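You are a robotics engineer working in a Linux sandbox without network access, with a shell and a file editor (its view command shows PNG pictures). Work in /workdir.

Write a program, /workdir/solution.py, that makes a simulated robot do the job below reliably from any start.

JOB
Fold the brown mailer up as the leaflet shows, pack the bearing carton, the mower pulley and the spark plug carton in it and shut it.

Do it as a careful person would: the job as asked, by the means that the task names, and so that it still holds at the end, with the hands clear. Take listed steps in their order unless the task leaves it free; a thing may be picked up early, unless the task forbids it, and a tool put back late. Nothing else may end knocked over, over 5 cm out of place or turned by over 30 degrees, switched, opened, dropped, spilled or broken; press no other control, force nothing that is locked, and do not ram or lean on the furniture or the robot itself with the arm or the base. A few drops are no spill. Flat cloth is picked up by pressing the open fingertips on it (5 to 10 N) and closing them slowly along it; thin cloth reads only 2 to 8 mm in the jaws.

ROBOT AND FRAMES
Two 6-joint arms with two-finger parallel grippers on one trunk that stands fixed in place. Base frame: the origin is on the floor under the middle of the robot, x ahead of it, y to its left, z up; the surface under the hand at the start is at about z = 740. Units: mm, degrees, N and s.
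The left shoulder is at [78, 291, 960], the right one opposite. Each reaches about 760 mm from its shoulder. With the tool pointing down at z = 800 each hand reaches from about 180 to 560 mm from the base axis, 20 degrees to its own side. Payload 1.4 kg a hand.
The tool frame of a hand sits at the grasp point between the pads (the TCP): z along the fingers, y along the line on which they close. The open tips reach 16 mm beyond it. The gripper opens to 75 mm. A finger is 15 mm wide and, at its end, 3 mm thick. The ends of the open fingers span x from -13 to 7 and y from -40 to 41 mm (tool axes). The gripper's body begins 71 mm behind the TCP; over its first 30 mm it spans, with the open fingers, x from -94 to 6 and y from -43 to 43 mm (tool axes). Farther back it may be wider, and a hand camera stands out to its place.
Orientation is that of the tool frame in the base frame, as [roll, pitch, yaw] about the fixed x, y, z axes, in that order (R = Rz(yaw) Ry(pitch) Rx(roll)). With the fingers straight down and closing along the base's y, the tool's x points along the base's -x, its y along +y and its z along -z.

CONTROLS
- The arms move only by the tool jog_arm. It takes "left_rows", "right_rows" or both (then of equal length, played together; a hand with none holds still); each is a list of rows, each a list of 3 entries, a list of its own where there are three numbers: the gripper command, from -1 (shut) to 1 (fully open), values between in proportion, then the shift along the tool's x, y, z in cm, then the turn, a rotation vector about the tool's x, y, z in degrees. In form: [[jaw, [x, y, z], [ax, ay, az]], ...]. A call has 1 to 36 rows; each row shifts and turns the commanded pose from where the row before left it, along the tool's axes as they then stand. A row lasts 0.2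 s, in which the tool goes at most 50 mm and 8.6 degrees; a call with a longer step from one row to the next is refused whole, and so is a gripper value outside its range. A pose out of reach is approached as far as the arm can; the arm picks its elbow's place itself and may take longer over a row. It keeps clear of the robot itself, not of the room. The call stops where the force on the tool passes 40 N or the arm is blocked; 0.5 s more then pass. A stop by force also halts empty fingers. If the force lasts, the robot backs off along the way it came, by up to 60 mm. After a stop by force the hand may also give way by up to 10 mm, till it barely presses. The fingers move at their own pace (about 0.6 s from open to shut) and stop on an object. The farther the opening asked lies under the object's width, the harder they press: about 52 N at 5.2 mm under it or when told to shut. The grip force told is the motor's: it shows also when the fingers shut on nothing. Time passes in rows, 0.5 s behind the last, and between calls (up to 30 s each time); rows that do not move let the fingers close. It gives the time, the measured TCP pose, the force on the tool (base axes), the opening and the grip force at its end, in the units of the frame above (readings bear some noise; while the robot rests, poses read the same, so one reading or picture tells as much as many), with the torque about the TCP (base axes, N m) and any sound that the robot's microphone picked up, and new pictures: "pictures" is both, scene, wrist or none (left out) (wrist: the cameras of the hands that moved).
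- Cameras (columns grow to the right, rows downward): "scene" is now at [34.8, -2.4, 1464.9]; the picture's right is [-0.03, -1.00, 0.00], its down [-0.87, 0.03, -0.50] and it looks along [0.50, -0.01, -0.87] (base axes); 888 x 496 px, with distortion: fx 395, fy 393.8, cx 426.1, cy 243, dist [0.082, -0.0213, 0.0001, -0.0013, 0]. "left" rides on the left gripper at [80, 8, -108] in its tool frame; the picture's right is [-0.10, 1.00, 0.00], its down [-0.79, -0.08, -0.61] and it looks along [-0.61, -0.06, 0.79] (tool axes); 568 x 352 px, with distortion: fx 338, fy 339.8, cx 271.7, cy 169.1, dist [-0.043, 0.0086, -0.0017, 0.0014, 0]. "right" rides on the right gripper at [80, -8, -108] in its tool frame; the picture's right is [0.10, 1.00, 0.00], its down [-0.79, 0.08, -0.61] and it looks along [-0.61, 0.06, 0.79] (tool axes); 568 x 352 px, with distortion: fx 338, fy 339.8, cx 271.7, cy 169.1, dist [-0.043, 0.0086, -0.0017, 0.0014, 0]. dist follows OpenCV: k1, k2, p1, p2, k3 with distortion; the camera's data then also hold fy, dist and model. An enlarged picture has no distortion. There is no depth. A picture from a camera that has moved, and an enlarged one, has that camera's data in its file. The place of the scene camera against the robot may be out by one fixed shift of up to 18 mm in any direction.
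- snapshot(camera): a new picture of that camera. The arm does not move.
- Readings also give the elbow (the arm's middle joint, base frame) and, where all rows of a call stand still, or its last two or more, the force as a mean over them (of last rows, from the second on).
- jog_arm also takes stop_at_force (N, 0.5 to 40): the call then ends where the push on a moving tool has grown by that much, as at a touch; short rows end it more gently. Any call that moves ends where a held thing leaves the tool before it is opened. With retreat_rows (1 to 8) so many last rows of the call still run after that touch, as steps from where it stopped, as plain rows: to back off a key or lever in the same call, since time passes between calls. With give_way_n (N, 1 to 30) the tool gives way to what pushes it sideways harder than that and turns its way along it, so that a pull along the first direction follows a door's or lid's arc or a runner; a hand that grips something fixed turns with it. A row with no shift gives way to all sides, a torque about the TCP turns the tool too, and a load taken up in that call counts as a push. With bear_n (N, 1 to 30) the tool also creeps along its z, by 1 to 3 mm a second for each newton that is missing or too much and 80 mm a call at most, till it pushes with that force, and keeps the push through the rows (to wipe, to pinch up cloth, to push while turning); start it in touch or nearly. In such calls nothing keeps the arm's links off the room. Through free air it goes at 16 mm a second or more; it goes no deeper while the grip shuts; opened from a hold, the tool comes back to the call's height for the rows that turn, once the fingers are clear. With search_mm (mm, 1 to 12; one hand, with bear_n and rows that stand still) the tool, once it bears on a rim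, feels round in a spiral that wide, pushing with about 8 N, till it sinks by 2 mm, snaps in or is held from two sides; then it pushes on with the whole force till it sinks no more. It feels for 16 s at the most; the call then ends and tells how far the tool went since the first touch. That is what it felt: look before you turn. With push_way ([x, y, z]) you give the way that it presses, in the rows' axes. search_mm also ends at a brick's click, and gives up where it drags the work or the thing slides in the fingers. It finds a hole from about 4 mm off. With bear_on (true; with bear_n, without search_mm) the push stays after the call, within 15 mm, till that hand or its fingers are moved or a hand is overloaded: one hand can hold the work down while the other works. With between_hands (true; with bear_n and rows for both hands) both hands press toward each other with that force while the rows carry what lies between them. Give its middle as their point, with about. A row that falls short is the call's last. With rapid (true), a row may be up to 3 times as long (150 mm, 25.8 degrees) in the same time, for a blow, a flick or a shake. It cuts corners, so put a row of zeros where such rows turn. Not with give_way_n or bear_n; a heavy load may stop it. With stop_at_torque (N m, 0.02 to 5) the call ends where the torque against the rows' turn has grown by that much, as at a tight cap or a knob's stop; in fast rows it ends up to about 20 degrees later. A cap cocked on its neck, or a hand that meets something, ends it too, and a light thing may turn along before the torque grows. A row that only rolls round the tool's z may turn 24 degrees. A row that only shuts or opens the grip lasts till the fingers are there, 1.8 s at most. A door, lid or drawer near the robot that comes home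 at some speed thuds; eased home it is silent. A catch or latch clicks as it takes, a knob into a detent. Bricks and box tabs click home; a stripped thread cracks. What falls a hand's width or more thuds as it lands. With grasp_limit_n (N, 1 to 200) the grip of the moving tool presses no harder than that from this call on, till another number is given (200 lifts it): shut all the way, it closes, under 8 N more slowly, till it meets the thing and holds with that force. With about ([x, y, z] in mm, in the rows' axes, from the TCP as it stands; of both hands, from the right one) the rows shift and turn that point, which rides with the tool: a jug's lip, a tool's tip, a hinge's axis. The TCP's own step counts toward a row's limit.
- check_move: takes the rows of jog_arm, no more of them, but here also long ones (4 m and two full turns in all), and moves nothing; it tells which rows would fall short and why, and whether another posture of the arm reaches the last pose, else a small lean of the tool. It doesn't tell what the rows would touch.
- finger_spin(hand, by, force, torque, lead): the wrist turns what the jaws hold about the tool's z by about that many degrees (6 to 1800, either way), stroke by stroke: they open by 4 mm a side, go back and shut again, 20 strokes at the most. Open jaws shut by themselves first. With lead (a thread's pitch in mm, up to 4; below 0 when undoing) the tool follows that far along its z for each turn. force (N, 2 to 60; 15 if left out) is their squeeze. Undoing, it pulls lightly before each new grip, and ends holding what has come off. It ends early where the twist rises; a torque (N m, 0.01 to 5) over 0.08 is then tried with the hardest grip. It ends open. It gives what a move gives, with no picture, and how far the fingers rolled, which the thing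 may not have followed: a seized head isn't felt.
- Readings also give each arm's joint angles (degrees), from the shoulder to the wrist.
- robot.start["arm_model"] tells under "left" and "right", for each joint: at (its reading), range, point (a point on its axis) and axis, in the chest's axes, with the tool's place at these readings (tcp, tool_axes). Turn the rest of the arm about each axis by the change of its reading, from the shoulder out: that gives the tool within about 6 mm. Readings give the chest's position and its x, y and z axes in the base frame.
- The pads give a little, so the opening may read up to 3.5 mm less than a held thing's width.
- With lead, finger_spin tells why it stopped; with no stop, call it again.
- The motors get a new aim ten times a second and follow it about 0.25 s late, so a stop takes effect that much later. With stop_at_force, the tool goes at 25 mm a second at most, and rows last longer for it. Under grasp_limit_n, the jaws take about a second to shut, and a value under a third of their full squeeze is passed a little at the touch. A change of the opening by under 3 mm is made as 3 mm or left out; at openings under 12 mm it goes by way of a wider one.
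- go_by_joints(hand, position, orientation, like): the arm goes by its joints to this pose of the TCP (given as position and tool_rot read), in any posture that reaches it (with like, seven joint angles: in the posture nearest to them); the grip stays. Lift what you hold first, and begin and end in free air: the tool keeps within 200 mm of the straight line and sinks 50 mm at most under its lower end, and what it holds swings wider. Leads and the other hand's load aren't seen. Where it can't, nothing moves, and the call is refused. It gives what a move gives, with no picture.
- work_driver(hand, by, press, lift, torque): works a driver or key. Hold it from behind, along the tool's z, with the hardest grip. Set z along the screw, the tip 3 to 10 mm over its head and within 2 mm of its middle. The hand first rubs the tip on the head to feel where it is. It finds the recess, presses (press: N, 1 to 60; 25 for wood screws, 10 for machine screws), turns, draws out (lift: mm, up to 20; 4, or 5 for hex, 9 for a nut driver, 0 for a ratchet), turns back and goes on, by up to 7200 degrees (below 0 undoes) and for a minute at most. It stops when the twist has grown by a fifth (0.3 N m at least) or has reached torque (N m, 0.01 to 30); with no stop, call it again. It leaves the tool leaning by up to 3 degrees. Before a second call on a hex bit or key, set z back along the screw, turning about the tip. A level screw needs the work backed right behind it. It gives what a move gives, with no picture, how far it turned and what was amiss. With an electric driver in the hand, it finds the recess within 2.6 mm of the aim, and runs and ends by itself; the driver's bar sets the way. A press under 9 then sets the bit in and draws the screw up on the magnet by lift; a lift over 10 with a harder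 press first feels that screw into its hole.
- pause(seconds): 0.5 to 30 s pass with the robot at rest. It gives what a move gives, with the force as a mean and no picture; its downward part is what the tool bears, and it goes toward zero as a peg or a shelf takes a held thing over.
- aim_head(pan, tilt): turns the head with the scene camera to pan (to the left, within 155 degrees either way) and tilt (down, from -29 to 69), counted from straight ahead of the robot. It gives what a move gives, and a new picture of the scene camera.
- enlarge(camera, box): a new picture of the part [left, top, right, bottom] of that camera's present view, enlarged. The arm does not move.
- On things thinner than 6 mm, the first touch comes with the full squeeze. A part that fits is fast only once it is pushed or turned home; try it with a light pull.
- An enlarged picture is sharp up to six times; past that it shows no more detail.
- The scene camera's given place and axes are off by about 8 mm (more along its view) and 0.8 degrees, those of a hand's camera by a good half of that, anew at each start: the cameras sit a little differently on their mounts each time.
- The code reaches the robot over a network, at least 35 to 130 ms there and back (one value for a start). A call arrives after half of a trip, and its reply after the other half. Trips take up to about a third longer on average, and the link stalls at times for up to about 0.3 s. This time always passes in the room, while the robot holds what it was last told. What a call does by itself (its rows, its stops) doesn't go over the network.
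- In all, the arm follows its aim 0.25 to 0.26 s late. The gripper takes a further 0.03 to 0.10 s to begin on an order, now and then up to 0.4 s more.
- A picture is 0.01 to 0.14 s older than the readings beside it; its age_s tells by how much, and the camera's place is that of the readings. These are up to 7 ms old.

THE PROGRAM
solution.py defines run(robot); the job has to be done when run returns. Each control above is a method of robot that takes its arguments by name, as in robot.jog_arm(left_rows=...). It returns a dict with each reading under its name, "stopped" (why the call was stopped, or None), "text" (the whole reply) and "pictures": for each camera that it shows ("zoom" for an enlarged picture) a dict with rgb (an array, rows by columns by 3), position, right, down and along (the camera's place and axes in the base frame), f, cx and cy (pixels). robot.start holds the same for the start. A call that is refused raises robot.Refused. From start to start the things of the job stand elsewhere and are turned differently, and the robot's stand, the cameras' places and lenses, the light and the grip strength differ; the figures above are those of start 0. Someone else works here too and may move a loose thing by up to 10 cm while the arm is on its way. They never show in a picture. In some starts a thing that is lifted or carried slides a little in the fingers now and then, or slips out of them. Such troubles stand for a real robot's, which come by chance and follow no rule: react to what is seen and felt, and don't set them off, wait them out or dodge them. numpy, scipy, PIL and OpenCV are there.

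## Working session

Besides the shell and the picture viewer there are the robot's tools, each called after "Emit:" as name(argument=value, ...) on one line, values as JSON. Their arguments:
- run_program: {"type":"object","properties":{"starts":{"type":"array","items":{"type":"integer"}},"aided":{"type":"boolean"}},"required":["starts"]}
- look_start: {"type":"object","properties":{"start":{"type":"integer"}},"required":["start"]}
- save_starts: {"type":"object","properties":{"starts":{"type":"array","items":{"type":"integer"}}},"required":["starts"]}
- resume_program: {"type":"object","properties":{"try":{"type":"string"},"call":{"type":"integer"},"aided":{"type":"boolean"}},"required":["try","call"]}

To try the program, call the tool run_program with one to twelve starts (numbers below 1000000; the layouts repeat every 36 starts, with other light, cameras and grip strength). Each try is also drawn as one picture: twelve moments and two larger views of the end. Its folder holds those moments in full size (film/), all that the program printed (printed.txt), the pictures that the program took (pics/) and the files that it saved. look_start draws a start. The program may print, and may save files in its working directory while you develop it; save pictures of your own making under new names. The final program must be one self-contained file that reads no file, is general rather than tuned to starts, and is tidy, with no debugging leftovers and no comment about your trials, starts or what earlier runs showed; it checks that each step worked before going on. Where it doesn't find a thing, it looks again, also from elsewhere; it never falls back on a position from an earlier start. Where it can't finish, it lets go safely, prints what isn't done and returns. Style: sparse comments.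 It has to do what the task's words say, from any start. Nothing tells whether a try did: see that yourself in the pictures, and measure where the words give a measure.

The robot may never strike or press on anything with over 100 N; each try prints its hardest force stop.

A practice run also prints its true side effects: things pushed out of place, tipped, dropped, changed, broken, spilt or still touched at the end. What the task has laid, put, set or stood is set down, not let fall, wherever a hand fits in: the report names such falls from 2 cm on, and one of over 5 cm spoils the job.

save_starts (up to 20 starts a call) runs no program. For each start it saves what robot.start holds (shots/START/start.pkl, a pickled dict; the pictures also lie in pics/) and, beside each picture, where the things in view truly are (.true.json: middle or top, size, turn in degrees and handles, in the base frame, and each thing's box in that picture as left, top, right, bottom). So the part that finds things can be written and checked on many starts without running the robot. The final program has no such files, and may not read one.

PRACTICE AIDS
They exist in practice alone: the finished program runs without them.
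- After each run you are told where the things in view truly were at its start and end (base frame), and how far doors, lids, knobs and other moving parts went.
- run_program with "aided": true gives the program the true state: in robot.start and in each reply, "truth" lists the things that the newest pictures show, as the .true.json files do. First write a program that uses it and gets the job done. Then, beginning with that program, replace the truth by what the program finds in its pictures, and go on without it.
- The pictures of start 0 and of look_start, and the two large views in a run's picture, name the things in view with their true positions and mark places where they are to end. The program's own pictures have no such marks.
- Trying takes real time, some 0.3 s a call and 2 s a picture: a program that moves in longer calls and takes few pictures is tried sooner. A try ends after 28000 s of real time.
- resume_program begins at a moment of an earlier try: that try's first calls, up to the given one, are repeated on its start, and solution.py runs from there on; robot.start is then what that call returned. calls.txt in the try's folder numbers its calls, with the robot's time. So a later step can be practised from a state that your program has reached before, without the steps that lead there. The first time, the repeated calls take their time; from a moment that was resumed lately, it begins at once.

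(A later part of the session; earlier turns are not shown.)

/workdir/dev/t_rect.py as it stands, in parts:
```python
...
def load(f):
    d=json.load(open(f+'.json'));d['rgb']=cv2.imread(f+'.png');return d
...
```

```bash
cd /workdir && cat dev/ops.py dev/e7.py dev/e14.py dev/e15.py
```

```text
def lean(t,f=0):return [-sind(t)*cosd(f),sind(f),-cosd(t)*cosd(f)]
R=lambda p,t=12,f=0:tl(p,lean(t,f),[0,-1,0],-37.5)
def both(g,M,Ts,**k):g.go(left=[M@mir(T) for T in Ts],right=[M@T for T in Ts],**k)
def edge_cmd(a,r,N,Ft=1.5):
    F=np.array([-N*cosd(a)-Ft*sind(a),-N*sind(a)+Ft*cosd(a)])/[.27,.45]
    return r*cosd(a)+F[0],r*sind(a)+F[1]+3
def lift_pair(g,M,c,r,v,N=8,t=12,f=0,top=60):
    e=c+r
    def P(a):
        x,w=edge_cmd(a,r,N);return R([c+x,v,w],t,f)
    both(g,M,[R([e+15,v,70],t,f),R([e+15,v,20],t,f)],jaw=1);at2(g,M,R([e+15,v,20],t,f))
    both(g,M,[R([e+12,v,-4],t,f),R([e-N/.27,v,-4],t,f)]+[P(a) for a in range(0,top+1,5)],mm=7);report(g,'up')
    both(g,M,[R([c+r*cosd(top-5)+8,v,r*sind(top-5)-5],t,f),R([e+15,v,45],t,f),R([e+15,v,60],t,f)],mm=10);report(g,'pair')
def drag(g,M,W):
    P=lambda w:tl([80,0,w],lean(20,10),[0,-1,0])
    both(g,M,[P(80),P(25)],jaw=-1);both(g,M,[P(-8)],mm=8)
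    q=np.r_[TIP,1];tips=lambda:np.array([(g.read(h)@q)[:2] for h in SIDES]);a=tips()
    D=W@inv(M);goal=a@D[:2,:2].T+D[:2,3]
    g.go(left=W@mir(P(-8)),right=W@P(-8),mm=12,deg=3)
    e=goal-tips();print('drag err',e.ravel())
    g.go(left=pose([*e[0],0])@g.cmd['left'],right=pose([*e[1],0])@g.cmd['right'],mm=6);print('drag err',(goal-tips()).ravel())
    g.go(**{h:[pose([*(g.read(h)[:2,3]-g.cmd[h][:2,3]),z])@g.cmd[h] for z in (12,70)] for h in SIDES},mm=15);report(g,'dragged')
def hold(g,h,T,n=14):
    g.go(**{h:[pose([0,0,12])@T,pose([0,0,-3])@T]},mm=7,jaw=-1)
    U=g.read(h);U=pose([0,0,U[2,3]-T[2,3]])@T
    g.go(**{h:loaded(h,U,[0,0,-n],TIP)},mm=8,deg=2)
def unhold(g,h,T):
    g.go(**{h:[T,pose([0,0,60])@T]},mm=15,deg=3)
def grip(g,h,T,side,k0=1,k1=0,**k):
    g.play({h:[(T@pose([0,side*37.5*c,0]),2*c-1) for c in list(np.linspace(k0,k1,6)[1:])+[k1]*2]},**k)
def EG(s,th,ph,f,y=0,u=139,h=38):
    n='bear' if s>0 else 'fear';ang={'back' if s>0 else 'front':th,n+'R':ph}
    return place(n+'R',ang)@tl([u,s*(66.5+h),1.5],[-cosd(f),-s*sind(f),0],[s*sind(f),-cosd(f),0],y)
def side(h,T):return T if h=='right' else mir(T)
def st2(g,M,tag,shot=True):
    q=np.r_[TIP,1];o=''
    for h in SIDES:
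        T=g.read(h);C=g.cmd[h];o+=' %s e%s r%s w%.0f'%(h[0],(M[:3,:3].T@((T-C)@q)[:3]).round(),(M[:3,:3].T@rvec(T[:3,:3]@C[:3,:3].T)).round(),g.r[h+'_grip_width'])
    report(g,tag+o.replace('.','').replace('  ',' ')+' |',shot)
def settle(g,want,n=2,gain=.8):
    for _ in range(n):
        P={}
        for h,T in want.items():
            U=g.read(h);C=g.cmd[h];dp=T[:3,3]-U[:3,3];dr=rvec(T[:3,:3]@U[:3,:3].T)
            if np.linalg.norm(dp)>1.5 or np.linalg.norm(dr)>1.2:P[h]=pose(C[:3,3]+gain*dp,rotv(gain*dr)@C[:3,:3])
        if not P:break
        g.go(**P)
    g.cmd.update(want)
def shut(g,hs,jaw=-1,n=3,**k):g.play({h:[(g.cmd[h],jaw)]*n for h in hs},**k)
def at2(g,M,T):settle(g,{h:M@side(h,T) for h in SIDES})
def ang(g,M=None):
    T=truth(g);M=mframe(g) if M is None else M;A={}
    nm={'front wall':'front','back wall':'back','lid':'lid','tuck flap':'tuck'}
    for s,S in(('left','L'),('right','R')):nm.update({s+' front ear':'fear'+S,s+' back ear':'bear'+S,s+' lid wing':'wing'+S,s+' outer wall':'outer'+S,s+' wall top':'top'+S,s+' inner wall':'inner'+S})
    return {nm[n]:t['now'] for n,t in T.items() if n in nm and 'now' in t}
def up(z):return pose([0,0,z])
def regrip(g,h,Ts):
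    shut(g,[h],-.7);g.go(**{h:Ts});shut(g,[h],n=4)
def carry(g,M,W,T):
    g.go(**{h:[lerp(M,W,t)@side(h,T) for t in np.linspace(0,1,12)] for h in SIDES},mm=15);st2(g,W,'moved');return W
def wall_up(g,s):
    f1,f2,f3,t1,p3,pm,x1,x2=(0,26,40,42,55,137,410,430) if s>0 else (10,55,102,38,35,142,345,400)
    M=mframe(g)
    lift_pair(g,M,105,62.5,s*93);M=mframe(g)
    v=s*104
    both(g,M,[R([190,v,30],40)],jaw=1)
    both(g,M,[R([185,v,5],40),R([152,v,5],40),EG(s,0,40,f1,-37.5)],mm=8)
    P=[(EG(s,0,40,f1,-37.5*c),2*c-1) for c in (.85,.7,.55,.4,.25,.15)]+[(EG(s,0,40,f1),-.7)]
    g.play({h:[(M@side(h,T),j) for T,j in P] for h in SIDES});at2(g,M,EG(s,0,40,f1))
    shut(g,SIDES,n=4);st2(g,M,'pinch')
    both(g,M,[EG(s,a,40,f1) for a in np.linspace(5,t1,9)])
    for h in SIDES:regrip(g,h,[M@side(h,EG(s,t1,40,f)) for f in np.linspace(f1,f2,9)])
    st2(g,M,'regrip')
    W=lambda a:up(np.interp(a,[45,70,105,130,150],[0,14,14,0,-6]))@EG(s,a,np.interp(a,[45,70,90,100,140],[40,22,2,-4,-10]),f2)
    both(g,M,[W(a) for a in np.arange(t1+5,85,5)]+[W(85)])
    M=carry(g,M,pose([x1,0,740],rz(-90)),W(85))
    both(g,M,[W(a) for a in np.linspace(90,152,14)],pictures='both');st2(g,M,'top')
    g.call('pause',seconds=30)
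    both(g,M,[W(a) for a in np.linspace(148,90,13)]);st2(g,M,'90')
    M=carry(g,M,pose([x2,0,740],rz(-90)),W(90))
    both(g,M,[up(14*(s>0))@EG(s,90,a,f2) for a in np.linspace(5,p3,8)])
    for h in SIDES:regrip(g,h,[M@side(h,up(14*(s>0))@EG(s,90,p3,f)) for f in np.linspace(f2,f3,9)])
    both(g,M,[EG(s,91,p3,f3)],mm=8);st2(g,M,'regrip')
    for h in ('right','left'):
        E=lambda a:M@side(h,EG(s,91,a,f3))
        g.go(**{h:[E(a) for a in np.linspace(p3,pm,18)]},pictures='both');st2(g,M,'ear')
        g.call('pause',seconds=30)
        g.go(**{h:[E(a) for a in np.linspace(pm,84,10)]});shut(g,[h],-.3)
        g.go(**{h:[E(84)@pose([0,0,-55]),up(50)@E(84)@pose([0,0,-55])]},mm=15);st2(g,M,'free')
        H=lambda w:M@side(h,tl([190,0,w],lean(30,15),[0,-1,0]))
        if h=='right':g.go(right=[H(120),H(25)],jaw=-1);settle(g,{h:H(25)});hold(g,h,H(3),10)
    unhold(g,'right',M@tl([190,0,3],lean(30,15),[0,-1,0]))
    both(g,M,[R([240,-20,130],25,15)],jaw=1,pictures='both');at2(g,M,R([240,-20,130],25,15));report(g,'end')
def run(robot):
    g=Rig(robot)
    wall_up(g,1);wall_up(g,-1)
def up(z):return pose([0,0,z])
def Q(u,w,t,o=0,v=0,f=25):return tl([u,v,w],lean(t,f),[0,-1,0],-o/2)
def J(k):return k/37.5-1
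def grab_ears(g,o,M):
    H=lambda u,w,v=0:M@side(o,Q(u,w,0,0,v,27))
    g.go(**{o:[H(112,120),H(112,75)]},jaw=J(50));settle(g,{o:H(112,75)})
    g.go(**{o:H(110,30)},mm=12)
    g.play({o:[(H(u,30),J(k)) for u,k in np.linspace((110,50),(105,12),5)]+[(H(105,30),-1)]*6},grasp_limit_n=7);st(g,M,'light',o,shot=True)
    g.go(**{o:loaded(o,H(105,9),[0,0,-8],TIP)},mm=4,pictures='both');st(g,M,'slid',o)
    shut(g,[o],n=4,grasp_limit_n=200);st(g,M,'firm',o,shot=True)
    return (inv(M)@g.read(o)@np.r_[TIP,1])[2]
def roll(g,h,w0):
    o='left' if h=='right' else 'right';M=mframe(g);sg=-1 if h=='right' else 1
    S=lambda T:M@side(h,T)
    V=lambda fu,fw:M[:3,:3]@[-sg*fu,0,fw]
    H=mir(Q(105,w0,0,0,0,27));press=loaded(o,S(H),[0,0,-20],(inv(S(H))@S(pose([-60,0,0])))[:3,3])
    g.play({o:g.line(o,[S(about([-108,0,0],ry(-9))@H)],-1,6,2),h:g.line(h,[S(Q(285,70,58)),S(Q(275,11,58))],-1)})
    settle(g,{h:S(Q(275,11,58))});report(g,'tilt')
    g.go(**{h:S(Q(228,11,58))},mm=12,pictures='both');report(g,'under',0)
    g.go(**{o:[S(H),press]},mm=6,deg=2);st(g,M,'press',o,shot=True)
    def U(u,w,t,k,fu,fw):return loaded(h,S(Q(u,w,t,-k)),V(fu,fw),TIP+[0,-sg*k/2,0]),J(k) if k>0 else -1
    def A(a,r,k,F=2.3):return U(108.2+r*cosd(a)+3*sind(a),1.5+r*sind(a)-3*cosd(a),58,k,-F*sind(a),F*cosd(a))
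    g.play({h:[A(a,122,0) for a in np.linspace(6,45,11)]},pictures='both');st(g,M,'45',h)
    g.play({h:[A(*x) for x in np.linspace((48,122,6),(90,118,68),12)]},pictures='both');st(g,M,'90',h)
    def B(q,r,F):return U(108.2-r*sind(q)+2*cosd(q),68.6+r*cosd(q)+2*sind(q),58,68,-F*cosd(q),-F*sind(q))
    g.play({h:[B(*x) for x in [(0,50,3.5),(0,50,5)]+list(np.linspace((4,50,6),(43,48,6),9))]},pictures='both');st(g,M,'top',h)
    def K(w,t,k,fw=0,fu=6):return loaded(h,S(Q(111,w,t,k)),V(-fu,-fw),TIP+[0,sg*k/2,0]),J(k)
    g.play({h:[K(*x) for x in np.linspace((46,58,68,4),(48,28,56,6),10)]},pictures='both');st(g,M,'t28',h)
    g.play({h:[K(*x) for x in np.linspace((48,28,56,6),(46,0,44,6),10)]},pictures='both');st(g,M,'t0',h)
    g.play({h:[K(*x) for x in np.linspace((46,0,44,6,6),(20,0,42,9,4),10)]},pictures='both');st(g,M,'low',h)
    g.play({h:[K(*x) for x in np.linspace((20,0,42,9,4),(20,0,9,3,0),8)]+[(K(20,0,9,3,0)[0],-1)]*3},pictures='both');st(g,M,'shut',h)
    g.play({h:[(S(Q(118,22,0,26)),J(26))]*3});st(g,M,'open',h,shot=True)
def run(robot):
    g=Rig(robot);report(g,'start');M=mframe(g)
    roll(g,'right',grab_ears(g,'left',M))
def apex(g,h,M):
    S=lambda T:M@side(h,T);P=lambda w:S(Q(103,w,0,0,0,25))
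    g.go(**{h:S(Q(122,24,0,34))},jaw=J(34));g.go(**{h:S(Q(122,95,0,34))},mm=15)
    g.go(**{h:P(85)},jaw=-1);settle(g,{h:P(85)})
    g.go(**{h:[P(68),loaded(h,P(70),[0,0,-16],TIP)]},mm=6,pictures='both');st(g,M,'apex',h)
    g.go(**{h:[P(70),P(110)]},mm=15)
def grab_wall(g,o,M):
    H=lambda w:M@side(o,Q(105,w,0,0,0,27))
    g.go(**{o:[H(110),H(85)]},jaw=J(40));settle(g,{o:H(85)})
    g.go(**{o:H(27)},mm=12);shut(g,[o],n=4);st(g,M,'wall',o,shot=True)
    return (inv(M)@g.read(o)@np.r_[TIP,1])[2]
def item(g,name,u,M):
    g.call('snapshot',camera='scene');t=truth(g)[name];c=np.array(t['centre'][:2]);h='left' if c[1]>0 else 'right'
    wide=30 if 'spark' in name else 54
    def P(a,z):
        d=np.array([cosd(a),sind(a),0]);return tl([*c,z],d*sind(25)-[0,0,cosd(25)],-d)
    cand=[t['yaw']+k for k in((0,180) if 'spark' in name else (0,90,180,270) if 'carton' in name else range(0,360,15))]
    a=max(cand,key=lambda a:margin(h,P(a,745))-abs((a+180)%360-180)/10)
    g.go(**{h:[P(a,890),P(a,775)]},jaw=J(min(75,wide+24)));settle(g,{h:P(a,775)})
    g.go(**{h:P(a,745)},mm=8);shut(g,[h],n=6,grasp_limit_n=12)
    D=lambda w:M@Q(u,w,0,0,10,25)
    g.go(**{h:[P(a,860),D(120),D(40)]});settle(g,{h:D(40)})
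    g.go(**{h:D(7)},mm=8);shut(g,[h],J(wide+8));g.go(**{h:[D(110),M@side(h,Q(220,130,15))]},mm=20,grasp_limit_n=200)
    g.call('snapshot',camera='scene');t=truth(g).get(name);print(name,t and (inv(mframe(g))@[*t['centre'],1])[:3])
def pinch(g,Ts,k=30,back=45):
    g.play({h:g.line(h,[up(30)@T@pose([0,0,-back-20]),T@pose([0,0,-back])],J(k)) for h,T in Ts.items()})
    settle(g,{h:T@pose([0,0,-back]) for h,T in Ts.items()})
    g.go(**Ts,mm=12);shut(g,list(Ts),n=4)
def leave(g,hs,k=30,back=50):
    shut(g,hs,J(k));g.go(**{h:g.cmd[h]@pose([0,0,-back]) for h in hs},mm=15)
def flap(g):
    report(g,'flap');M=mframe(g)
    H=lambda l,F=(0,0,-4):loaded('left',M@mir(LG(l,84,45,14)),np.array(F),TIP)
    pinch(g,{'left':M@mir(LG(0,84,45,14))},30,85);st2(g,M,'L')
    g.go(left=H(-8),deg=3)
    pinch(g,{'right':M@TG(-8,0,48,1)},40,55);st2(g,M,'R')
    g.go(right=[M@TG(-8,a,48,1) for a in np.linspace(6,96,13)],pictures='both');st2(g,M,'turned')
    g.go(right=[M@TG(-8,a,48,1) for a in np.linspace(88,48,6)]);leave(g,['right'],30,60)
    g.go(left=H(22),deg=3);st2(g,M,'set')
    def P(tau,F,dz=0):
        T,k=TR(22,tau,18,1);T=M@T@pose([0,0,-dz]);n=(M@place('tuck',dict(back=BACK,lid=22,tuck=tau)))[:3,2]
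        d=-(M@place('lid',dict(back=BACK,lid=22)))[:3,1]
        return loaded('right',T,F*d*max(0,sind(tau)),TIP),J(k+4*(tau<150))
    T,j=P(50,0,40);g.go(right=[up(40)@T,T],jaw=j);settle(g,{'right':T})
    g.play({'right':g.line('right',[P(50,3)[0]],j,8)+[P(a,7) for a in np.linspace(55,100,7)]},pictures='both');st2(g,M,'100')
    g.play({'right':[P(a,7) for a in np.linspace(106,175,10)]+[(P(175,0)[0],-1)]*3},pictures='both');st2(g,M,'sq')
    g.call('pause',seconds=6)
    g.play({'right':[P(a,0) for a in np.linspace(170,90,10)]});g.go(right=[P(90,0,50)[0],M@Q(220,200,25)],mm=20)
    g.go(left=M@mir(LG(8,84,45,14)),deg=3);leave(g,['left'],30,85);report(g,'flap done')
def wings(g):
    M=mframe(g);lam=ang(g).get('lid',0)
    pinch(g,{h:M@side(h,WG(lam,0,14)) for h in SIDES},40,45);st2(g,M,'pinch')
    both(g,M,[WG(lam,a,14) for a in np.linspace(6,94,13)],pictures='both');st2(g,M,'turned')
    both(g,M,[WG(lam,a,14) for a in np.linspace(86,46,6)]);leave(g,SIDES,26,50);report(g,'set');M=mframe(g)
    def P(h,ph,F,dz=0,l=lam):
        T,k=WR(l,ph,14);T=M@side(h,T@pose([0,0,-dz]))
        return loaded(h,T,M[:3,0]*(F if h=='left' else -F)*sind(ph),TIP),J(k+4*(ph<150))
    g.play({h:g.line(h,[P(h,48,0,45)[0]],P(h,48,0)[1]) for h in SIDES});settle(g,{h:P(h,48,0,45)[0] for h in SIDES})
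    g.play({h:g.line(h,[P(h,48,3)[0]],None,8)+[P(h,a,6) for a in np.linspace(55,100,7)] for h in SIDES},pictures='both');st2(g,M,'100')
    g.play({h:[P(h,a,6) for a in np.linspace(106,175,10)]+[(P(h,175,0)[0],-1)]*3 for h in SIDES},pictures='both');st2(g,M,'sq')
    g.play({h:[(loaded(h,P(h,175,0,0,l)[0],[0,0,-2.5],TIP),-1) for l in np.linspace(lam,56,12)] for h in SIDES},pictures='both');st2(g,M,'tilted')
    g.call('pause',seconds=6)
    g.play({h:[(P(h,175,0,0,l)[0],-1) for l in np.linspace(52,36,4)]+[P(h,a,0,0,36) for a in np.linspace(170,90,10)] for h in SIDES})
    g.play({h:g.line(h,[P(h,90,0,45,36)[0],up(60)@P(h,90,0,60,36)[0]],None,15) for h in SIDES},pictures='both');report(g,'wings done')
def run(robot):
    g=Rig(robot);M=mframe(g)
    g.go(left=M@mir(Q(105,27,0,0,0,27)),mm=10);shut(g,['left'],J(30));g.go(left=[M@mir(Q(105,110,0,0,0,27)),M@mir(Q(260,130,40))],mm=20);report(g,'free');M=mframe(g)
    w0=grab_wall(g,'right',M);H=Q(105,w0,0,0,0,27);W=pose([400,-20,740],rz(-87))
    g.go(right=[up(3)@M@H,up(3)@W@H,W@H],mm=12,deg=4);report(g,'moved');M=mframe(g)
    roll(g,'left',w0);M=mframe(g);apex(g,'left',M)
    g.go(left=M@mir(Q(220,130,15)))
    M=W;W=pose([380,0,740],rz(-86))
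    g.go(right=[M@H,up(5)@M@H,up(5)@W@H,W@H],mm=12,deg=4);leave(g,['right'],34,0);g.go(right=[W@Q(105,110,0,0,0,27),W@Q(220,130,15)]);report(g,'boxed')
    for n,u in(('spark plug carton',0),('bearing carton',-52),('mower pulley',52)):item(g,n,u,mframe(g))
    flap(g);wings(g)
```

View /workdir/start0/pics/000_scene.png

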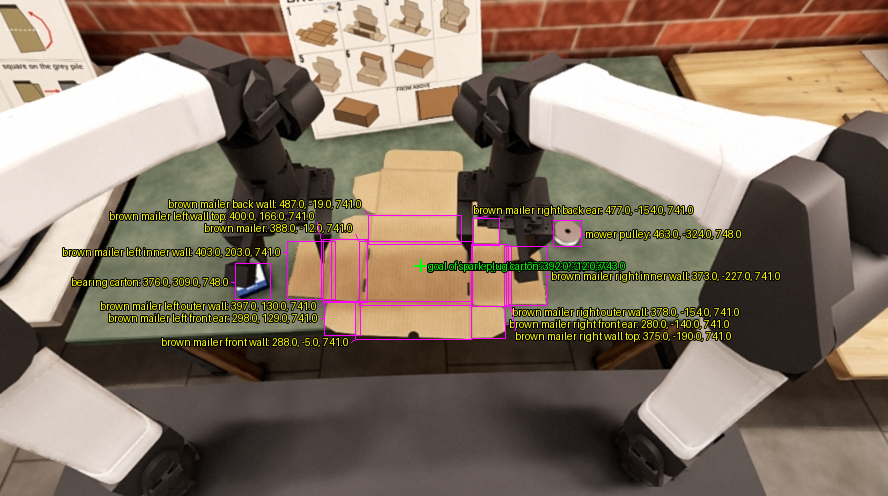

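```bash
cd /workdir && cat dev/top.py dev/mont.py dev/base.py | head -220; python3 - <<'E'
import pickle,cv2,numpy as np
shots,am,TRUE=pickle.load(open('runs/055_start7/cal.pkl','rb'))
for n,p,r in shots[:4]:print(n,{k:(v if k!='rgb' else v.shape) for k,v in p.items()})
print(am)
print(shots[2][2])
ims=[]
for n,p,r in shots:
    im=cv2.imdecode(p['rgb'],1)[:,:,::-1]
    ims.append(cv2.resize(im,(400,248)))
while len(ims)%5:ims.append(np.zeros_like(ims[0]))
cv2.imwrite('pics/m.png',np.vstack([np.hstack(ims[i:i+5]) for i in range(0,len(ims),5)]))
E
```

```text
import pickle,json,cv2,numpy as np,sys
def proj(c,P):
    R=np.array([c['right'],c['down'],c['along']]);p=(P-np.array(c['position']))@R.T
    x=p[...,0]/p[...,2];y=p[...,1]/p[...,2];k1,k2,p1,p2,k3=c.get('dist',[0]*5);r=x*x+y*y;d=1+k1*r+k2*r*r+k3*r**3
    return np.stack([c['f']*(x*d+2*p1*x*y+p2*(r+2*x*x))+c['cx'],c.get('fy',c['f'])*(y*d+p1*(r+2*y*y)+2*p2*x*y)+c['cy']],-1)
if __name__=='__main__':
    T=[]
    for s in range(20):
        d=pickle.load(open(f'/workdir/shots/{s}/start.pkl','rb'));c=d['pictures']['scene']
        X,Y=np.meshgrid(np.arange(950,50,-4.),np.arange(800,-800,-4.),indexing='ij')
        m=proj(c,np.stack([X,Y,X*0+740],-1)).astype(np.float32);im=cv2.remap(c['rgb'],m[...,0],m[...,1],1)
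        for x in(200,400,600,800):
            for y in range(-600,601,200):cv2.circle(im,((800-y)//4,(950-x)//4),1,(255,0,255),-1)
        cv2.putText(im,str(s),(3,14),0,.5,(0,255,255),1);T.append(im)
    cv2.imwrite('/workdir/pics/m.png',np.vstack([np.hstack(T[i:i+4]) for i in range(0,20,4)])[...,::-1])
    print({k:(v if k!='rgb' else v.shape) for k,v in c.items()})
#!/usr/bin/env python3
# usage: mont.py cols width files...  -> pics/m.png
import sys,os
from PIL import Image,ImageDraw
c=int(sys.argv[1]);W=int(sys.argv[2]);fs=sys.argv[3:]
ims=[Image.open(f).convert('RGB') for f in fs]
ims=[i.resize((W,int(i.height*W/i.width)),Image.LANCZOS) for i in ims]
rows=[ims[i:i+c] for i in range(0,len(ims),c)];H=[max(i.height for i in r) for r in rows]
M=Image.new('RGB',(W*c,sum(H)));d=ImageDraw.Draw(M);k=0
for a,r in enumerate(rows):
    for b,i in enumerate(r):
        M.paste(i,(b*W,sum(H[:a])));d.text((b*W+3,sum(H[:a])+2),os.path.basename(fs[k])[:-4],fill=(0,255,255));k+=1
M.save('/workdir/pics/m.png')
import pickle,re
LOG=[]
SIDES=('left','right')
np.set_printoptions(precision=1,suppress=True,linewidth=200)
def lerp(A,B,t):
    return pose(A[:3,3]+t*(B[:3,3]-A[:3,3]),A[:3,:3]@rotv(t*rvec(A[:3,:3].T@B[:3,:3])))
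class Rig:
    def __init__(s,robot):
        s.robot=robot;s.r=robot.start
        s.cmd={h:s.read(h) for h in SIDES};s.jaw={h:s.r[h+'_grip_width']/37.5-1 for h in SIDES}
        s.cmd.update({h:np.array(T) for h,T in globals().get('CMD',{}).items()})
    def read(s,h):
        return pose(s.r[h+'_position'],Rot.from_euler('xyz',s.r[h+'_tool_rot'],degrees=True).as_matrix())
    def call(s,name,**k):
        s.r={**s.r,**getattr(s.robot,name)(**k)}
        x=[l for l in s.r['text'].split('\n') if l and not l.startswith(('left_','right_','clock','chest','head pan')) and 'cx and cy' not in l and 'joints allow' not in l and l!='taken' and not l.startswith('stops so far')]
        if x:print('   >>',' | '.join(x))
        if name in('jog_arm','pause'):LOG.append((dict(s.cmd),{k:v for k,v in s.r.items() if k not in('pictures','text')}));pickle.dump(LOG,open('log.pkl','wb'))
        return s.r
    def play(s,paths,**k):
        n=max(len(p) for p in paths.values());first={h:(s.cmd[h],s.jaw[h]) for h in paths}
        for i in range(0,n,36):
            a={}
            for h,p in paths.items():
                p=p+[p[-1]]*(n-len(p));rows=[]
                for T,j in p[i:i+36]:
                    D=inv(s.cmd[h])@T;rows.append([float(j),(D[:3,3]/10).tolist(),rvec(D[:3,:3]).tolist()]);s.cmd[h]=T;s.jaw[h]=j
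                a[h+'_rows']=rows
            kk=dict(k)
            if i+36<n:kk.pop('pictures',None)
            s.call('jog_arm',**a,**kk)
            if s.r['stopped'] and 'left the tool' in s.r['stopped']:
                k0=i+int(re.search(r'row (\d+)',s.r['stopped'])[1])-1;rest={}
                for h,p in paths.items():
                    s.cmd[h]=s.read(h);q=p[min(k0,len(p)-1):]
                    rest[h]=(s.line(h,[q[0][0]],q[0][1],20),q[1:])
                for h in SIDES:
                    if h not in paths:C=s.cmd[h];s.cmd[h]=s.read(h);rest[h]=(s.line(h,[C],None,20),[])
                m=max(len(a) for a,b in rest.values())
                return s.play({h:a+[a[-1]]*(m-len(a))+b for h,(a,b) in rest.items()},**k)
            if s.r['stopped'] or 'out of reach' in s.r['text']:
                print('STOP',s.r['stopped'])
                m=re.search(r'can: rows? (\d+)',s.r['text'])
                for h,p in paths.items():
                    if m and not s.r['stopped']:
                        k=i+int(m[1])-1;k-=(h+' hand out of reach') in s.r['text']
                        s.cmd[h],s.jaw[h]=p[min(k,len(p)-1)] if k>=0 else first[h]
                    else:s.cmd[h]=s.read(h)
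                if s.r['stopped']:s.cmd={h:s.read(h) for h in SIDES}
                break
        return s.r
    def line(s,h,Ts,jaw=None,mm=35,deg=8,start=None):
        A=s.cmd[h] if start is None else start;out=[];jaw=s.jaw[h] if jaw is None else jaw
        for B in Ts:
            n=max(1,int(np.ceil(max(np.linalg.norm(B[:3,3]-A[:3,3])/mm,np.linalg.norm(rvec(A[:3,:3].T@B[:3,:3]))/deg))))
            out+=[(lerp(A,B,(i+1)/n),jaw) for i in range(n)];A=B
        return out
    def go(s,left=None,right=None,jaw=None,mm=35,deg=8,**k):
        P={}
        for h,T in zip(SIDES,(left,right)):
            if T is not None:P[h]=s.line(h,T if isinstance(T,list) else [T],jaw,mm,deg)
        return s.play(P,**k)
    def show(s,tag='',hs=SIDES):
        for h in hs:
            T=s.read(h);C=s.cmd[h]
            print(tag,h[0],'t%.1f'%s.r['clock'],'p',T[:3,3],'err',T[:3,3]-C[:3,3],rvec(T[:3,:3]@C[:3,:3].T),'F',np.array(s.r[h+'_ft_force']),'w',s.r[h+'_grip_width'])
scene {'position': array([3.160e+01, 1.000e-01, 1.462e+03]), 'right': array([ 0.0011, -1.    ,  0.    ]), 'down': array([-0.8832, -0.001 , -0.4689]), 'along': array([ 4.689e-01,  5.000e-04, -8.832e-01]), 'f': 316.4, 'cx': 426.1, 'cy': 243.0, 'fy': 315.5, 'dist': array([ 0.082 , -0.0213,  0.0001, -0.0013,  0.    ]), 'model': 'radial', 'age_s': 0.095, 'rgb': (714174,)}
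zoom {'position': array([3.160e+01, 1.000e-01, 1.462e+03]), 'right': array([ 0.0012, -1.    ,  0.    ]), 'down': array([-0.8832, -0.001 , -0.4689]), 'along': array([ 4.689e-01,  5.000e-04, -8.832e-01]), 'f': 662.6, 'cx': 415.6, 'cy': 234.8, 'age_s': 0.095, 'rgb': (677962,)}
left {'position': array([229.2, 134. , 979.5]), 'right': array([ 0.1026,  0.9785, -0.1788]), 'down': array([0.7855, 0.0305, 0.618 ]), 'along': array([ 0.6102, -0.2038, -0.7655]), 'f': 338.0, 'cx': 271.7, 'cy': 169.1, 'fy': 339.8, 'dist': array([-0.043 ,  0.0086, -0.0017,  0.0014,  0.    ]), 'model': 'radial', 'age_s': 0.081, 'rgb': (250890,)}
right {'position': array([ 229.2, -226.6,  981.7]), 'right': array([-0.0992,  0.9803,  0.1709]), 'down': array([ 0.7898, -0.027 ,  0.6128]), 'along': array([ 0.6053,  0.1958, -0.7715]), 'f': 338.0, 'cx': 271.7, 'cy': 169.1, 'fy': 339.8, 'dist': array([-0.043 ,  0.0086, -0.0017,  0.0014,  0.    ]), 'model': 'radial', 'age_s': 0.084, 'rgb': (299916,)}
{'left': {'at': [15.11, 12.47, 0.0, 97.59, 71.34, 90.5, 15.15], 'range': [[-148.0, 173.0], [-88.0, 118.0], [0.0, 0.0], [2.0, 175.0], [-88.0, 88.0], [2.0, 178.0], [-118.0, 118.0]], 'point': [[60.0, 300.0, -40.9], [79.3, 294.8, 0.0], [79.3, 294.8, 0.0], [134.3, 279.9, 257.8], [376.4, 214.6, 230.1], [412.8, 204.8, 155.2], [373.9, 215.6, 120.9]], 'axis': [[0.0, 0.0, -1.0], [0.2606, 0.9654, 0.0], [0.0, 0.0, 0.0], [0.2606, 0.9654, 0.0], [0.2606, 0.9654, 0.0], [0.9652, -0.2605, -0.0244], [0.0213, -0.0147, 0.9997]], 'slides': [False, False, False, False, False, False, False], 'tcp': [327.1, 217.5, -9.2], 'tool_axes': [[-0.9998, -0.0009, 0.0213], [-0.0005, 0.9999, 0.0147], [-0.0213, 0.0147, -0.9997]]}, 'right': {'at': [31.67, 16.86, 0.0, 91.56, 71.21, 89.55, 31.51], 'range': [[-148.0, 173.0], [-88.0, 118.0], [0.0, 0.0], [2.0,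 175.0], [-88.0, 88.0], [2.0, 178.0], [-118.0, 118.0]], 'point': [[60.0, -300.0, -40.9], [77.0, -289.5, 0.0], [77.0, -289.5, 0.0], [142.2, -249.3, 252.7], [356.2, -117.3, 232.2], [390.2, -96.3, 158.4], [356.6, -116.7, 122.9]], 'axis': [[0.0, 0.0, 1.0], [-0.525, 0.8511, 0.0], [0.0, 0.0, 0.0], [-0.525, 0.8511, 0.0], [-0.525, 0.8511, 0.0], [-0.8511, -0.525, -0.0063], [0.0013, 0.01, -1.0]], 'slides': [False, False, False, False, False, False, False], 'tcp': [312.8, -115.5, -8.2], 'tool_axes': [[-1.0, -0.0028, -0.0013], [-0.0028, 0.9999, 0.01], [0.0013, 0.01, -1.0]]}}
{'stopped': None, 'clock': 6.0, 'left_position': [308.2, 106.7, 875.7], 'left_tool_rot': [-169.6, 0.1, 179.8], 'left_ft_force': [-1.3, 0.6, -0.2], 'left_torque': [-0.04, -0.08, -0.02], 'left_grip_width': 0.0, 'left_finger_force': 36.1, 'left_joint angles': [29.2, 16.8, 0.0, 110.3, 47.8, 81.0, 29.4], 'left_elbow': [144.2, 253.1, 1213.0], 'right_position': [308.5, -199.3, 876.2], 'right_tool_rot': [170.2, -0.2, -179.8], 'right_ft_force': [-2.7, -1.0, 0.7], 'right_torque': [0.0, 0.04, 0.0], 'right_grip_width': 0.0, 'right_finger_force': 40.8, 'right_joint angles': [13.8, 10.9, 0.0, 117.5, 49.5, 80.4, 13.9], 'right_elbow': [127.8, -282.9, 1219.0], 'chest position': [-0.0, 0.0, 959.9], 'chest axes': [[1.0, 0.0, 0.0], [0.0, 1.0, 0.0], [0.0, 0.0, 1.0]], 'head pan, tilt': [0.1, 62.0], 'truth': [{'name': 'brown mailer', 'centre': [367.0, -46.0, 741.0], 'size': [216.0, 133.0, 3.0], 'yaw': -90.0, 'tilt': 0, 'foot_top_z': [740.0, 743.0]}, {'name': 'bearing carton', 'centre': [418.0, 270.0, 748.0], 'size': [54.0, 54.0, 16.0], 'yaw': 34.0, 'tilt': 0, 'foot_top_z': [740.0, 756.0]}, {'name': 'brown mailer inside', 'top': [371.0, -46.0, 743.0], 'size': [172.0, 106.0], 'yaw': -90.0}, {'name': 'mower pulley', 'centre': [452.0, -342.0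, 748.0], 'size': [54.0, 54.0, 16.0], 'yaw': -23.0, 'tilt': 0, 'foot_top_z': [740.0, 756.0]}, {'name': 'spark plug carton', 'centre': [492.0, 403.0, 749.0], 'size': [84.0, 30.0, 18.0], 'yaw': -170.0, 'tilt': 0, 'foot_top_z': [740.0, 758.0]}, {'name': 'brown mailer left front ear', 'centre': [269.0, 90.0, 741.0], 'handles': [[273.0, 114.0, 741.0]], 'moves': 'turns', 'axis': [1.0, -0.01, 0.0], 'pivot': [267.0, 60.0, 741.0], 'now': -0.0, 'shut_open': [90.0, 0.0]}, {'name': 'brown mailer right front ear', 'centre': [268.0, -180.0, 741.0], 'handles': [[272.0, -205.0, 741.0]], 'moves': 'turns', 'axis': [-1.0, 0.01, 0.0], 'pivot': [266.0, -150.0, 741.0], 'now': -0.0, 'shut_open': [90.0, 0.0]}, {'name': 'brown mailer left outer wall', 'centre': [368.0, 96.0, 741.0], 'moves': 'turns', 'axis': [1.0, -0.01, 0.0], 'pivot': [368.0, 62.0, 741.0], 'now': 0.0, 'shut_open': [90.0, 0.0]}, {'name': 'brown mailer right outer wall', 'centre': [367.0, -188.0, 741.0], 'moves': 'turns', 'axis': [-1.0, 0.01, 0.0], 'pivot': [367.0, -154.0, 741.0], 'now': 0.0, 'shut_open': [90.0, 0.0]}, {'name': 'brown mailer right wall top', 'centre': [366.0, -225.0, 741.0], 'moves': 'turns', 'axis': [-1.0, 0.01, 0.0], 'pivot': [366.0, -221.0, 741.0], 'now': 0.0, 'shut_open': [90.0, 0.0]}, {'name': 'brown mailer left wall top', 'centre': [368.0, 133.0, 741.0], 'moves': 'turns', 'axis': [1.0, -0.01, 0.0], 'pivot': [368.0, 129.0, 741.0], 'now': 0.0, 'shut_open': [90.0, 0.0]}, {'name': 'brown mailer right inner wall', 'centre': [366.0, -261.0, 741.0], 'handles': [[366.0, -286.0, 741.0]], 'moves': 'turns', 'axis': [-1.0, 0.01, 0.0], 'pivot': [366.0, -228.0, 741.0], 'now': 0.0, 'shut_open': [90.0, 0.0]}, {'name': 'brown mailer left inner wall', 'centre': [368.0, 169.0, 741.0], 'handles': [[369.0, 194.0, 741.0]], 'moves':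 'turns', 'axis': [1.0, -0.01, 0.0], 'pivot': [368.0, 136.0, 741.0], 'now': 0.0, 'shut_open': [90.0, 0.0]}, {'name': 'brown mailer front wall', 'centre': [268.0, -45.0, 741.0], 'moves': 'turns', 'axis': [0.01, 1.0, 0.0], 'pivot': [301.0, -46.0, 741.0], 'now': 0.0, 'shut_open': [90.0, 0.0]}, {'name': 'brown mailer left back ear', 'centre': [467.0, 89.0, 741.0], 'handles': [[463.0, 113.0, 741.0]], 'moves': 'turns', 'axis': [1.0, -0.01, 0.0], 'pivot': [469.0, 58.0, 741.0], 'now': 0.0, 'shut_open': [90.0, 0.0]}, {'name': 'brown mailer right back ear', 'centre': [465.0, -181.0, 741.0], 'handles': [[461.0, -206.0, 741.0]], 'moves': 'turns', 'axis': [-1.0, 0.01, 0.0], 'pivot': [468.0, -151.0, 741.0], 'now': 0.0, 'shut_open': [90.0, 0.0]}], "left joints allow a turn about the tool's z of": [150.0, -90.0], "right joints allow a turn about the tool's z of": [110.0, -140.0], '2.09 times; it has an f, cx and cy of its own': '', 'taken': ''}
```

View /workdir/pics/m.png

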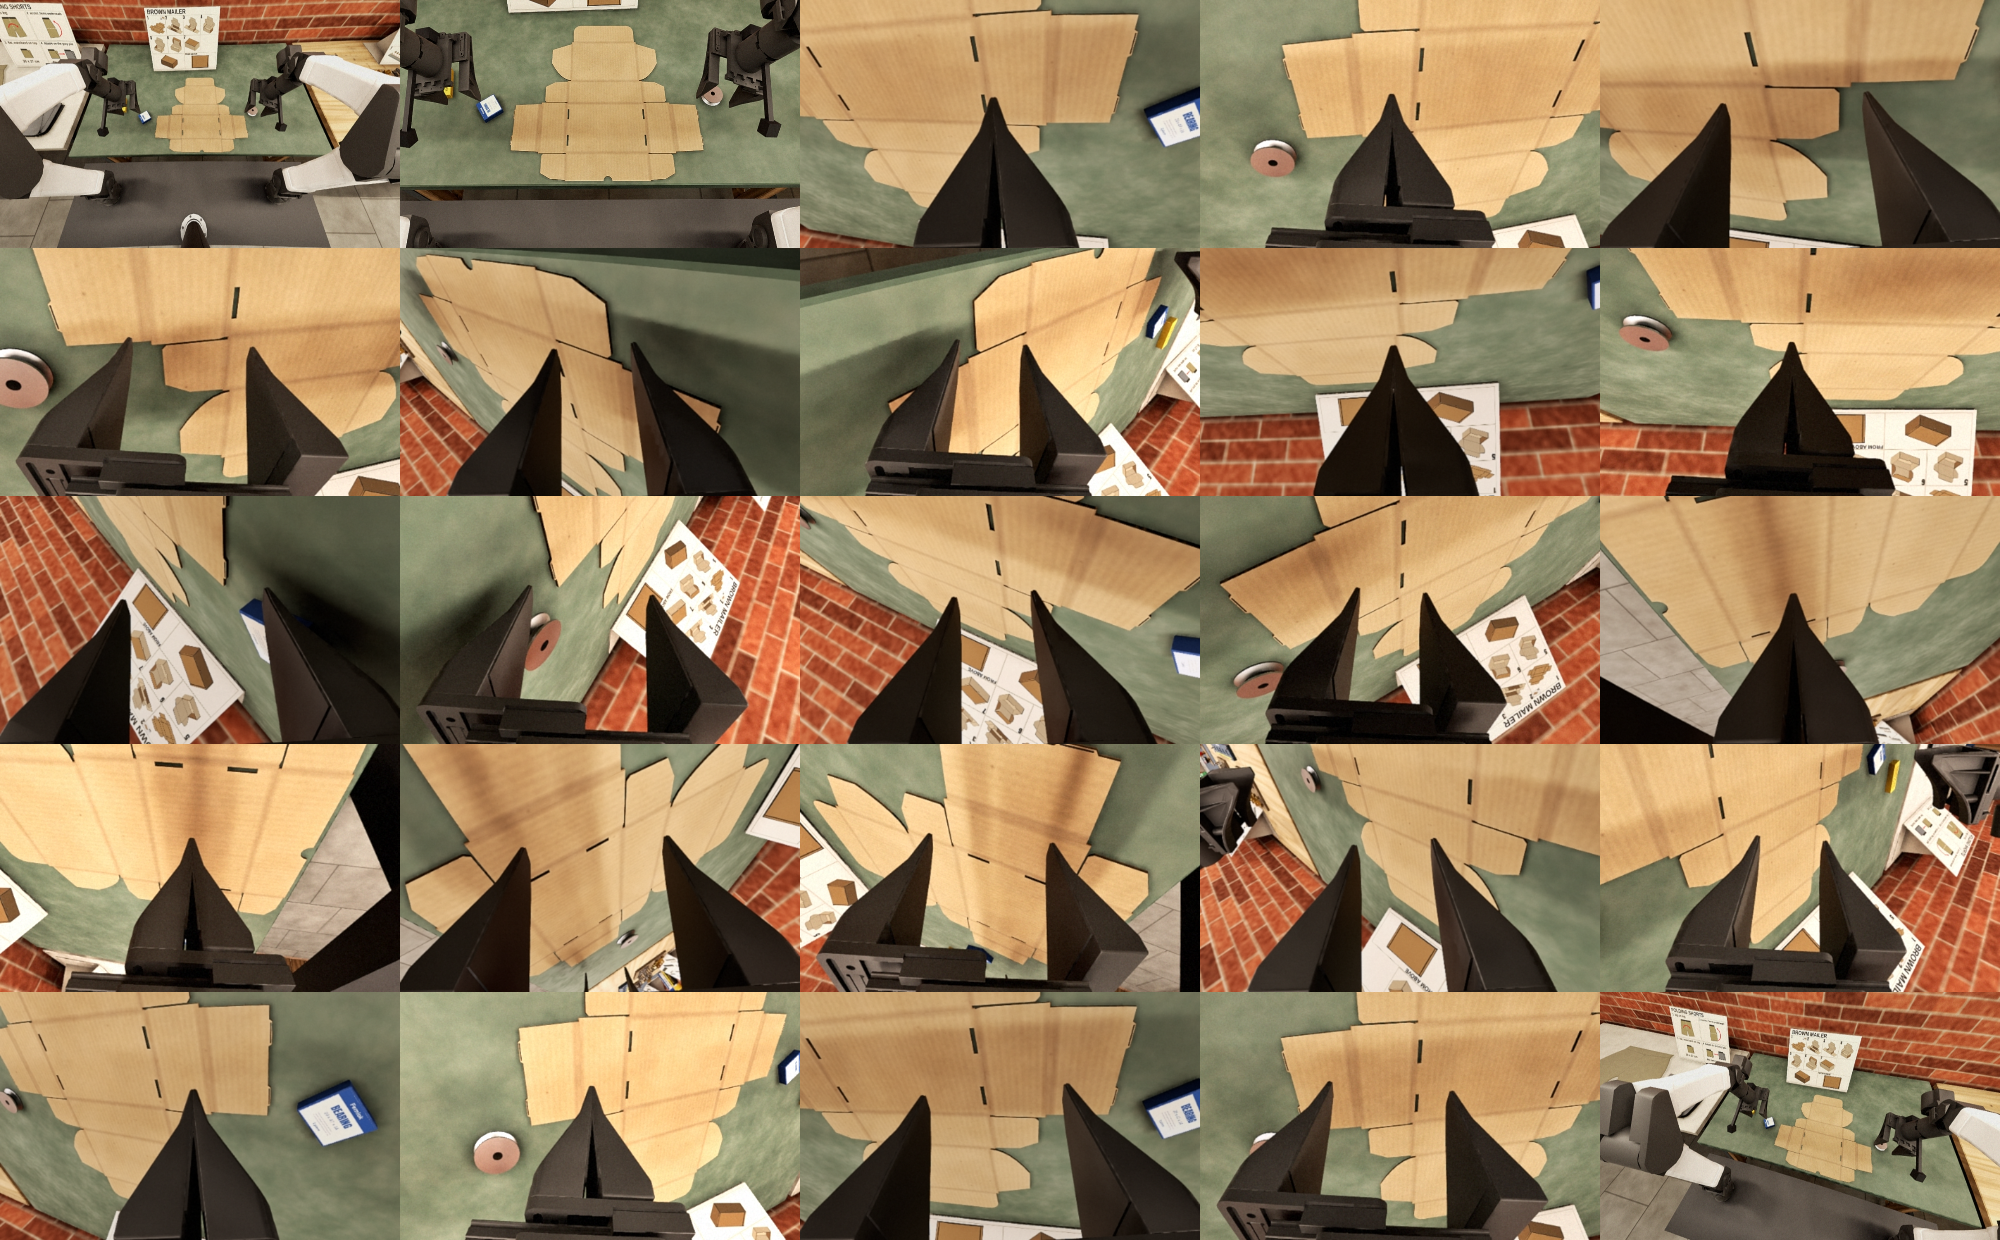

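```bash
cd /workdir && python3 - <<'E'
import pickle,cv2,numpy as np
out=[]
for s in (7,0,2,5):
    shots,am,TRUE=pickle.load(open(f'runs/055_start{s}/cal.pkl','rb'))
    row=[]
    for n,p,r in shots[4:6]:
        im=cv2.imdecode(p['rgb'],1)[:,:,::-1];print(s,n,im.shape,p['f'],p['cx'],p['cy'],r[n+'_grip_width'])
        row.append(im)
    out.append(np.hstack(row))
cv2.imwrite('pics/m.png',np.vstack([np.hstack(out[:2]),np.hstack(out[2:])]))
E
cat start0/pics/000_left.json
```

```text
7 left (352, 568, 3) 338.0 271.7 169.1 75.0
7 right (352, 568, 3) 338.0 271.7 169.1 75.0
0 left (352, 568, 3) 338.0 271.7 169.1 75.0
0 right (352, 568, 3) 338.0 271.7 169.1 75.0
2 left (352, 568, 3) 338.0 271.7 169.1 74.5
2 right (352, 568, 3) 338.0 271.7 169.1 75.0
5 left (352, 568, 3) 338.0 271.7 169.1 74.9
5 right (352, 568, 3) 338.0 271.7 169.1 74.9
{"position": [219.7, 159.5, 1083.5], "right": [0.0971, 0.9953, 0.0023], "down": [0.782, -0.0777, 0.6185], "along": [0.6157, -0.0582, -0.7858], "f": 338.0, "cx": 271.7, "cy": 169.1, "fy": 339.8, "dist": [-0.043, 0.0086, -0.0017, 0.0014, 0], "model": "radial", "age_s": 0.037}
```

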